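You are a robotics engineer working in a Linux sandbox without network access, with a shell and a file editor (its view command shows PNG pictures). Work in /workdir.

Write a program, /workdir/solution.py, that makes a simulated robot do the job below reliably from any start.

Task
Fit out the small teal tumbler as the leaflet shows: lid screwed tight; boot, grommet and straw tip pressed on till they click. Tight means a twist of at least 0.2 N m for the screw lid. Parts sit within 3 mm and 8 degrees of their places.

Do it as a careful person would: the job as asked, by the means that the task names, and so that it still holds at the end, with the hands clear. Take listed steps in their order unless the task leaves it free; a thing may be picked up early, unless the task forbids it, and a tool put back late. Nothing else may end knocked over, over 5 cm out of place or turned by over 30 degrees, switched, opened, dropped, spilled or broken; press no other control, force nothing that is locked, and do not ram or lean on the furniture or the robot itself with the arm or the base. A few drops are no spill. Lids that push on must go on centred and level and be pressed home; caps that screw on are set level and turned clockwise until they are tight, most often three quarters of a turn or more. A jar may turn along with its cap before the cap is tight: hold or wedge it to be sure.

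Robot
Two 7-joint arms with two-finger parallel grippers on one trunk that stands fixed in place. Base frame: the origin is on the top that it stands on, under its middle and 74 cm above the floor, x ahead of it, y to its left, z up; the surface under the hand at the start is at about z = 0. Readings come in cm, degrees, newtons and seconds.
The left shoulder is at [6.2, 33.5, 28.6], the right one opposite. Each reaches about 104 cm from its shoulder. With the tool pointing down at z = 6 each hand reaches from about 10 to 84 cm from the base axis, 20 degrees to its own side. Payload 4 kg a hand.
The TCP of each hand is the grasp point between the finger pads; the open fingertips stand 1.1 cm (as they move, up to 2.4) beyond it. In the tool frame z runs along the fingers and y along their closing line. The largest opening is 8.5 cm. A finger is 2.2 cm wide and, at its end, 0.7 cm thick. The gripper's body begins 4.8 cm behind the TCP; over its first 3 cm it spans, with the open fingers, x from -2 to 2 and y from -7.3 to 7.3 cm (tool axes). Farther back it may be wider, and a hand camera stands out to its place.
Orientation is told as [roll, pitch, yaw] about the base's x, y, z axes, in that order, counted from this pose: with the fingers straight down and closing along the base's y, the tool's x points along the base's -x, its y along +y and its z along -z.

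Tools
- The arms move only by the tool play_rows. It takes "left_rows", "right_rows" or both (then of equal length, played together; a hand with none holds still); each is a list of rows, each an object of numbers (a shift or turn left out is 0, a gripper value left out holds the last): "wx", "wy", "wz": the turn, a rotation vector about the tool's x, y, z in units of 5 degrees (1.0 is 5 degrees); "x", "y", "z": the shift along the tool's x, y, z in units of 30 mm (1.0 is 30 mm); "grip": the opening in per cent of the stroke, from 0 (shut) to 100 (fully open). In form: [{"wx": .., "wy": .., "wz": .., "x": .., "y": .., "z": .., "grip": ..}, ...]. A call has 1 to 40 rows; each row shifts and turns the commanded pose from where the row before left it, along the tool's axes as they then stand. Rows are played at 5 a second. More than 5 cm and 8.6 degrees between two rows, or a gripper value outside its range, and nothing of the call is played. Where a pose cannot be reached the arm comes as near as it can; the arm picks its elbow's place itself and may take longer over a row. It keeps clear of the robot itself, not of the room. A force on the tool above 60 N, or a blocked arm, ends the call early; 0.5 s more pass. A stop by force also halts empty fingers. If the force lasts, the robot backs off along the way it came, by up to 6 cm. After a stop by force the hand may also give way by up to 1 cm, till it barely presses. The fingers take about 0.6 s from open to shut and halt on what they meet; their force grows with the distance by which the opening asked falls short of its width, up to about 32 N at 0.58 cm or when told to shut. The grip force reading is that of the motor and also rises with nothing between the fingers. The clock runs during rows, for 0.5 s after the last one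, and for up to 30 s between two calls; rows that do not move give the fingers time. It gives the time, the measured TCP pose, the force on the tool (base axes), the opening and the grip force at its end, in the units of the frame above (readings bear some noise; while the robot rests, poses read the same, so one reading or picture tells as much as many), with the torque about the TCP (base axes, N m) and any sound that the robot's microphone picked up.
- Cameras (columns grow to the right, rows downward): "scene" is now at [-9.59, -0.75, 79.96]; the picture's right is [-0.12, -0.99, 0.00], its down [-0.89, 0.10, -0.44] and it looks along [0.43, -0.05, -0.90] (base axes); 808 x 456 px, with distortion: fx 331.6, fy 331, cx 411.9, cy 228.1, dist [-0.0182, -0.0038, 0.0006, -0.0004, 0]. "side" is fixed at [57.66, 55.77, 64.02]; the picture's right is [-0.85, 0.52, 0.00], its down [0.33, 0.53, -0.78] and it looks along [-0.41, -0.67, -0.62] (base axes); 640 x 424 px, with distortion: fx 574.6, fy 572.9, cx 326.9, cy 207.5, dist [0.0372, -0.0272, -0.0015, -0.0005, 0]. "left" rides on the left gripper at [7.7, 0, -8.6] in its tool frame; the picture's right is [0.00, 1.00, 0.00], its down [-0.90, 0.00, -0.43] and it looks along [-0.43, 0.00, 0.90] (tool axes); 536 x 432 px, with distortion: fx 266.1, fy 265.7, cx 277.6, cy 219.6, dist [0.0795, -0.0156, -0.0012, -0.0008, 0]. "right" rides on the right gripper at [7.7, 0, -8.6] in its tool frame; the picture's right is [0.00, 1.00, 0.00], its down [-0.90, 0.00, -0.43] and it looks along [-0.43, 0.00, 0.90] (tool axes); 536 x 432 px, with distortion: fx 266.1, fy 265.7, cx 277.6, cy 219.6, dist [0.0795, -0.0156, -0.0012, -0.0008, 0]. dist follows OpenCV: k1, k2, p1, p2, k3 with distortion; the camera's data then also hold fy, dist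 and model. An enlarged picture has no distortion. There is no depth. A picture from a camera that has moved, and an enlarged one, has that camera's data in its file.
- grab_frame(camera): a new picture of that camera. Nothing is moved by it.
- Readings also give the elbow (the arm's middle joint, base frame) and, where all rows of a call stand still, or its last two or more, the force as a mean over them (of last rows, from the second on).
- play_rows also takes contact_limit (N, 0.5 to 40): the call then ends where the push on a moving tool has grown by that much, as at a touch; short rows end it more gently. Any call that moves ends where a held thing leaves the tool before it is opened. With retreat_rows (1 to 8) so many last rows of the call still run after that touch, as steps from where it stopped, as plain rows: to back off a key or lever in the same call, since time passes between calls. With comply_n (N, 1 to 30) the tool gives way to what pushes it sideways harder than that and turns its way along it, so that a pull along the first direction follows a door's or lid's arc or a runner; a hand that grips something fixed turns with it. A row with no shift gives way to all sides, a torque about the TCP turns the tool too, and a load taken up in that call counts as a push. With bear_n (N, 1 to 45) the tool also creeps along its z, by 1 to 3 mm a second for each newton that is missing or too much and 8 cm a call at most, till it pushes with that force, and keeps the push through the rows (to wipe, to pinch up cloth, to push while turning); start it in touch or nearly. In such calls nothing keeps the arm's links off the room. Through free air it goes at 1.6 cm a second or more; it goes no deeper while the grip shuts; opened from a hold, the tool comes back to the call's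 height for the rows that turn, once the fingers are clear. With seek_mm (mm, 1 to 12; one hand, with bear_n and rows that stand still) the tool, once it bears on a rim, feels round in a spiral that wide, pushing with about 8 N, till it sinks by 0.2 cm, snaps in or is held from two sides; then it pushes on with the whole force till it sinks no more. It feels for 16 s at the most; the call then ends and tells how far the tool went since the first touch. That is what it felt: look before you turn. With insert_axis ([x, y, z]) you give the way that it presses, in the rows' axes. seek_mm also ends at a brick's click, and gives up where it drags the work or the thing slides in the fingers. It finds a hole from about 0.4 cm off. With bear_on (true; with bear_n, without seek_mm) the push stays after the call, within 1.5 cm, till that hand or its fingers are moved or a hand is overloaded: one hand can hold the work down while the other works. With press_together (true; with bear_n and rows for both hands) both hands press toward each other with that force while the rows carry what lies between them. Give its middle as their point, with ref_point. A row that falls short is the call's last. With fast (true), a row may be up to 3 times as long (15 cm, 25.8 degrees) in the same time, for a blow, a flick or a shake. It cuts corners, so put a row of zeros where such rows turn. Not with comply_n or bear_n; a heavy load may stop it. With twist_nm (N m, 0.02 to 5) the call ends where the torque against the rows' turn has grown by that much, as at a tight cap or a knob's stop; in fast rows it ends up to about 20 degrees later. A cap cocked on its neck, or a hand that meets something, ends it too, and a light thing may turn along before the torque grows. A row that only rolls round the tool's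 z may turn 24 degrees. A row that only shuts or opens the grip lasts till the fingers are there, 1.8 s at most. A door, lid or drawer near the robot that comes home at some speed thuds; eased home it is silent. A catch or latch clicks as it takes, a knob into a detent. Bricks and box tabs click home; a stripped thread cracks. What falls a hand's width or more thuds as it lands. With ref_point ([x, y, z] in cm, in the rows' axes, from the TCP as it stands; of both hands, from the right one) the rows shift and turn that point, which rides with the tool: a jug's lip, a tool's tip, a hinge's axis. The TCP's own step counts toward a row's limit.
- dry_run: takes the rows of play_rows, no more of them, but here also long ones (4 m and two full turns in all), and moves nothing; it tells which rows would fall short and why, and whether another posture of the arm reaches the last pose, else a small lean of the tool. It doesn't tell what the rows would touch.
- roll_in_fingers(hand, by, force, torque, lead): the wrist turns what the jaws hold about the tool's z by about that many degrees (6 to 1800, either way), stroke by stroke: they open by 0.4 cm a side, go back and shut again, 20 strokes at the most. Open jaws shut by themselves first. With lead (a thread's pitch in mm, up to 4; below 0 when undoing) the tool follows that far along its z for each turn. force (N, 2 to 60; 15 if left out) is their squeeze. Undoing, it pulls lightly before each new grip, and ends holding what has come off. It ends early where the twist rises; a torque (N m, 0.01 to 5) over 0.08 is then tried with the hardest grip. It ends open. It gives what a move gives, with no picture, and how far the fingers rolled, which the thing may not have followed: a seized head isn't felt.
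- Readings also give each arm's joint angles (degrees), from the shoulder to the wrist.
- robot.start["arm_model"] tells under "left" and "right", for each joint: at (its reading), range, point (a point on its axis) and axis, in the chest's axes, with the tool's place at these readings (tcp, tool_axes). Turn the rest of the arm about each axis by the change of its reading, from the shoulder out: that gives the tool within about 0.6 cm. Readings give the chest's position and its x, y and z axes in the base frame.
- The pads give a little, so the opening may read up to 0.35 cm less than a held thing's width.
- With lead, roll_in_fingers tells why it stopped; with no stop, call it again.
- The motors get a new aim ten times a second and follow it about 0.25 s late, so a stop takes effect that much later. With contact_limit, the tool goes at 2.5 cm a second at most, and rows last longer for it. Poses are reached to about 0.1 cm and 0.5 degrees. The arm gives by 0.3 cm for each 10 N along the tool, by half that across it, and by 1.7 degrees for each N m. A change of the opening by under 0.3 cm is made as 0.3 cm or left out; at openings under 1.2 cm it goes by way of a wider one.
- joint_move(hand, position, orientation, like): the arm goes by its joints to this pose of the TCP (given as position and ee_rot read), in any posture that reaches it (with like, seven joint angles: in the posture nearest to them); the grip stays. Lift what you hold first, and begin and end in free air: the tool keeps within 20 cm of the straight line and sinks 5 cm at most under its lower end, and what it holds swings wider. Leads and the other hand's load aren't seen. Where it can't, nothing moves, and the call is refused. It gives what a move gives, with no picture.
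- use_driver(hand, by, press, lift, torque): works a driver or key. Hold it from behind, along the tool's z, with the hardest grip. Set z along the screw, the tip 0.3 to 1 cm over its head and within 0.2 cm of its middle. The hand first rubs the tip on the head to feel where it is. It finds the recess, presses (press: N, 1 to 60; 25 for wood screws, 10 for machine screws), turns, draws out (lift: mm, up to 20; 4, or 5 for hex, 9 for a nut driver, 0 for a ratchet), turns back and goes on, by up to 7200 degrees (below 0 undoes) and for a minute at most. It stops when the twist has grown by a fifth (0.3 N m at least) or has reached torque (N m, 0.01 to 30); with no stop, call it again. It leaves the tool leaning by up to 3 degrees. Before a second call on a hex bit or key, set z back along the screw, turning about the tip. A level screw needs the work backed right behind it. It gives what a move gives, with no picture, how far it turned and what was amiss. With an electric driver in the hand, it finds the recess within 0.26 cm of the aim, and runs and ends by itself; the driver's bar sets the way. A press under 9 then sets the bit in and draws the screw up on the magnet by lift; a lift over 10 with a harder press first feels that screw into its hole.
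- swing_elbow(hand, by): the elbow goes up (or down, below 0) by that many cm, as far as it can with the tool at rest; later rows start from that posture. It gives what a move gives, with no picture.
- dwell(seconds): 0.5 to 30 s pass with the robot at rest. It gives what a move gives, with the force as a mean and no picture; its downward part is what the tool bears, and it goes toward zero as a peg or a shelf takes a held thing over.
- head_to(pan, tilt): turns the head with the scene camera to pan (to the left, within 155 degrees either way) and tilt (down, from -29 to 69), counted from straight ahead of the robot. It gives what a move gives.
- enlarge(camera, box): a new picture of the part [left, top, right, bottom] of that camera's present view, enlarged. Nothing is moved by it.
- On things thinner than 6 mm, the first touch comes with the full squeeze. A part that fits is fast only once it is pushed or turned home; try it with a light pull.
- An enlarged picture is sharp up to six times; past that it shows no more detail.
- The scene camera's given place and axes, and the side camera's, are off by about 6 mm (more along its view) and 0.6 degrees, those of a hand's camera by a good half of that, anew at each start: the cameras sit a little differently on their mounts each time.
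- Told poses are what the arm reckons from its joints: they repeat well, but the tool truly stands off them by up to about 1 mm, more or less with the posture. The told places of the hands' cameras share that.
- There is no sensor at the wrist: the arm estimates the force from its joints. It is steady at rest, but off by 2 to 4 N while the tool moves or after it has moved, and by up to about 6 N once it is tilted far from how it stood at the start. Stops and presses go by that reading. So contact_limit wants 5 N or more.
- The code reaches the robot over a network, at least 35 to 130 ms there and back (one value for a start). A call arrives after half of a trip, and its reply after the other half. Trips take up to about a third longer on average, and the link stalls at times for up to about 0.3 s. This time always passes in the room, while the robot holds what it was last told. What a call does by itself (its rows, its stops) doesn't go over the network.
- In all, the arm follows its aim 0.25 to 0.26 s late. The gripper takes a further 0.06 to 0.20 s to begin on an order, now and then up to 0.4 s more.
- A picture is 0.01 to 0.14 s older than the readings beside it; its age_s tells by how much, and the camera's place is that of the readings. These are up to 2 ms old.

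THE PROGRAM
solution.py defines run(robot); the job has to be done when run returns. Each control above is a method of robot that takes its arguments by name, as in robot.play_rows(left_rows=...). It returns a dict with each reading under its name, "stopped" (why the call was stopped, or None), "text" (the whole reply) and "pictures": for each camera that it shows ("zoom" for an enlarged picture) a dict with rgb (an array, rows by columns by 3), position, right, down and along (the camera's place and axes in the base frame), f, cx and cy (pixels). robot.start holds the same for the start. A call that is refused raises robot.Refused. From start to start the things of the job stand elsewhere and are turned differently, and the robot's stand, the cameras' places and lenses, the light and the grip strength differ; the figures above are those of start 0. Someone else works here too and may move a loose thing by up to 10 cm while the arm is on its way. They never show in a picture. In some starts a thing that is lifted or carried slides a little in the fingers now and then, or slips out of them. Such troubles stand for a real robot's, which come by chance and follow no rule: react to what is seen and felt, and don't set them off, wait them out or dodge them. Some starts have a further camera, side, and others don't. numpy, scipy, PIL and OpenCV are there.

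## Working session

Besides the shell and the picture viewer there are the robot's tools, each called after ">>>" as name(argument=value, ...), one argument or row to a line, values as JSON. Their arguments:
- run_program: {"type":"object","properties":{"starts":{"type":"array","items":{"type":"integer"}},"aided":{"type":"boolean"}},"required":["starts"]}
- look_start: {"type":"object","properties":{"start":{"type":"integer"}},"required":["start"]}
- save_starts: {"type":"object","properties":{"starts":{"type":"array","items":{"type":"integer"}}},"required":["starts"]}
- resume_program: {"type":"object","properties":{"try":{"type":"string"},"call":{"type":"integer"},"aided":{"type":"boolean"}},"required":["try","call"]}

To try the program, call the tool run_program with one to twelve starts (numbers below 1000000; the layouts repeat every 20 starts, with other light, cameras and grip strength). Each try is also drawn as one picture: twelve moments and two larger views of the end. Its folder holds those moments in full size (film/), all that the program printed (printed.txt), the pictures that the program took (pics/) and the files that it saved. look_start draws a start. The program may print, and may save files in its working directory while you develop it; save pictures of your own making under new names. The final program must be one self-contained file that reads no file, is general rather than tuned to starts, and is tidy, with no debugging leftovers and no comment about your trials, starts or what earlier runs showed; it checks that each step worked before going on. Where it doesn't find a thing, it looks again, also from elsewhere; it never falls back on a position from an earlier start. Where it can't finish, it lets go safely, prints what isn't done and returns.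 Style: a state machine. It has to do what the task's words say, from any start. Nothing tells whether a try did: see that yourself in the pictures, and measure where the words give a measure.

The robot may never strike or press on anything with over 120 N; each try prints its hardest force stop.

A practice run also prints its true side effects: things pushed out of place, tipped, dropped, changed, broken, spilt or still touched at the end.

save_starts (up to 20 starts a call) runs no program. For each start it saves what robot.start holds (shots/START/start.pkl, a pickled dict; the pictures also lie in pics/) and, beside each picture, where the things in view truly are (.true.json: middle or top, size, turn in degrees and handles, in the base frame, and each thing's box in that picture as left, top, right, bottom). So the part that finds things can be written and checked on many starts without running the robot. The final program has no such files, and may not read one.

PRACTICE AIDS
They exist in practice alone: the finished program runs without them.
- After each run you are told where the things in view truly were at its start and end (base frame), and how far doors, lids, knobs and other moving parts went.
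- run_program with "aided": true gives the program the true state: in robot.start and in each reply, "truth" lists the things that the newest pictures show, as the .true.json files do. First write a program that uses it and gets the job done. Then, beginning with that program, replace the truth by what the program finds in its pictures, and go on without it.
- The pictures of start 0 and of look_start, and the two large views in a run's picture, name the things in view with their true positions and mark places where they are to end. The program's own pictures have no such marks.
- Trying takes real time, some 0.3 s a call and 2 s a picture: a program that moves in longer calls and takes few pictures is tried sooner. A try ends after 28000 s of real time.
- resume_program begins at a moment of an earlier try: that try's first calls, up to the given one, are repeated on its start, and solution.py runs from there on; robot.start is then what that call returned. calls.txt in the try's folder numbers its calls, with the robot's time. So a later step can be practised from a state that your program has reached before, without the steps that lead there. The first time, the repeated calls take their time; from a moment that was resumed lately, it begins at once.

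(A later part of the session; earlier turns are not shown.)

View /workdir/runs/095_start823/film.png

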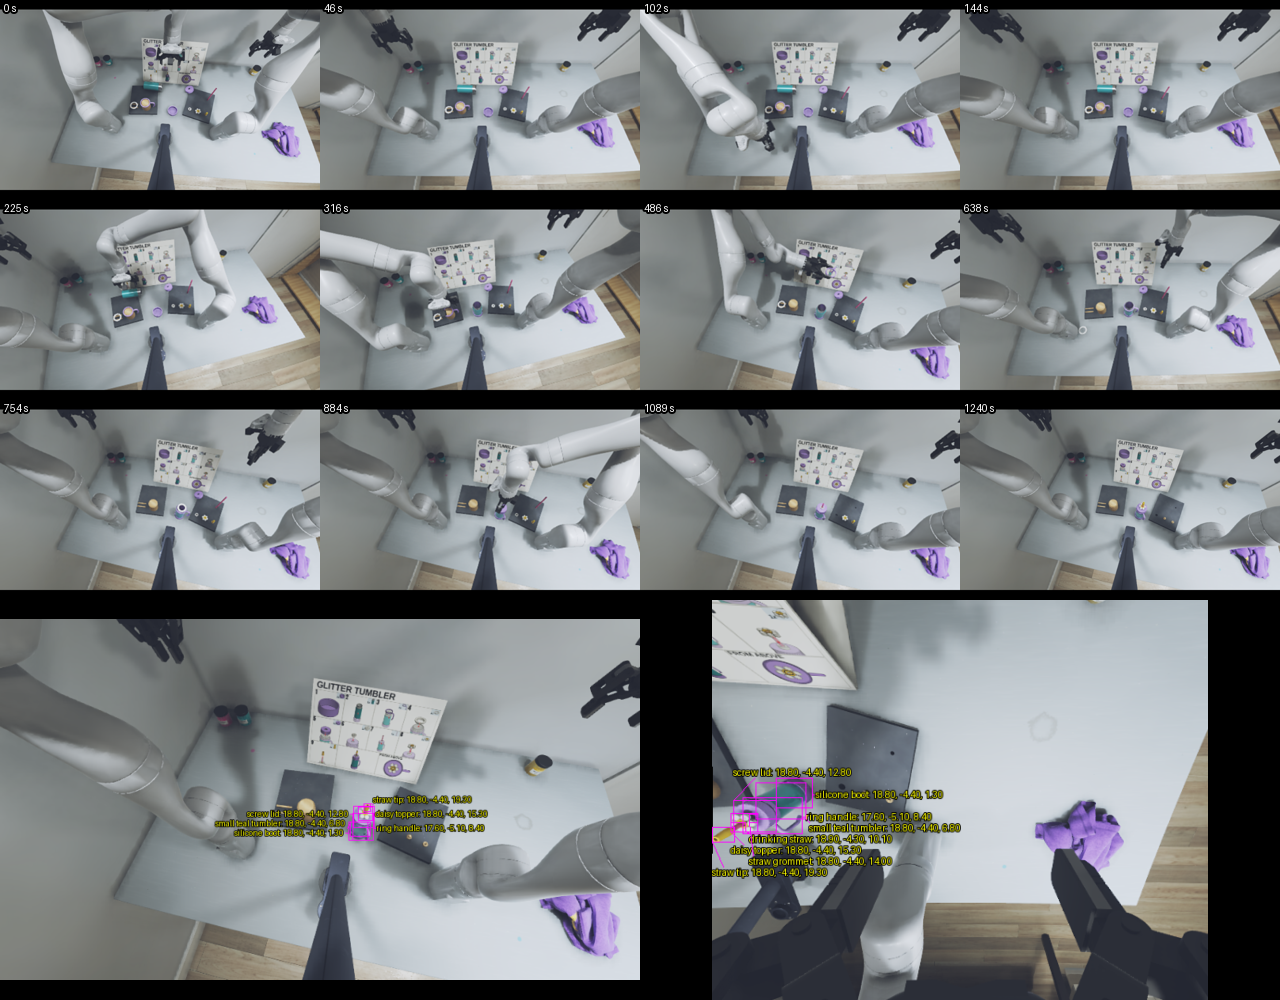

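View /workdir/runs/095_start822/film.png

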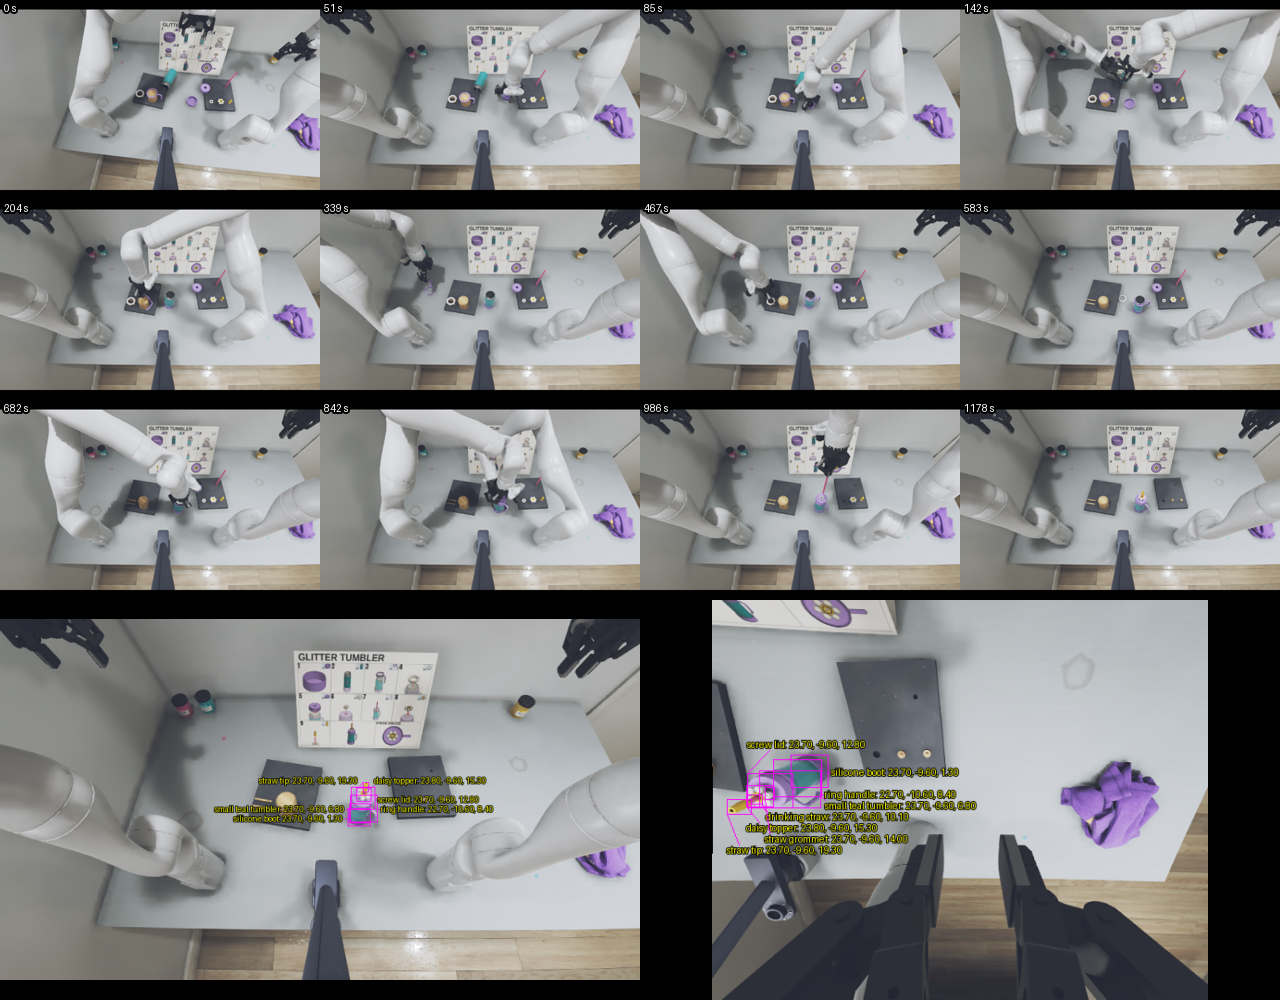

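```bash
cd /workdir && cmp solution.py w/final_094.py && for d in runs/094_* runs/095_*; do cmp -s $d/solution.py solution.py || echo "differs $d"; done; echo checked; grep -l -E "slipped out|left the tool" runs/094_*/printed.txt runs/095_*/printed.txt; grep -n -i -E "truth|open\(|\.pkl|\.json|start ?[0-9]|debug|TODO" solution.py
```

```text
checked
runs/094_start811/printed.txt
runs/094_start818/printed.txt
runs/095_start821/printed.txt
runs/095_start822/printed.txt
runs/095_start823/printed.txt
```

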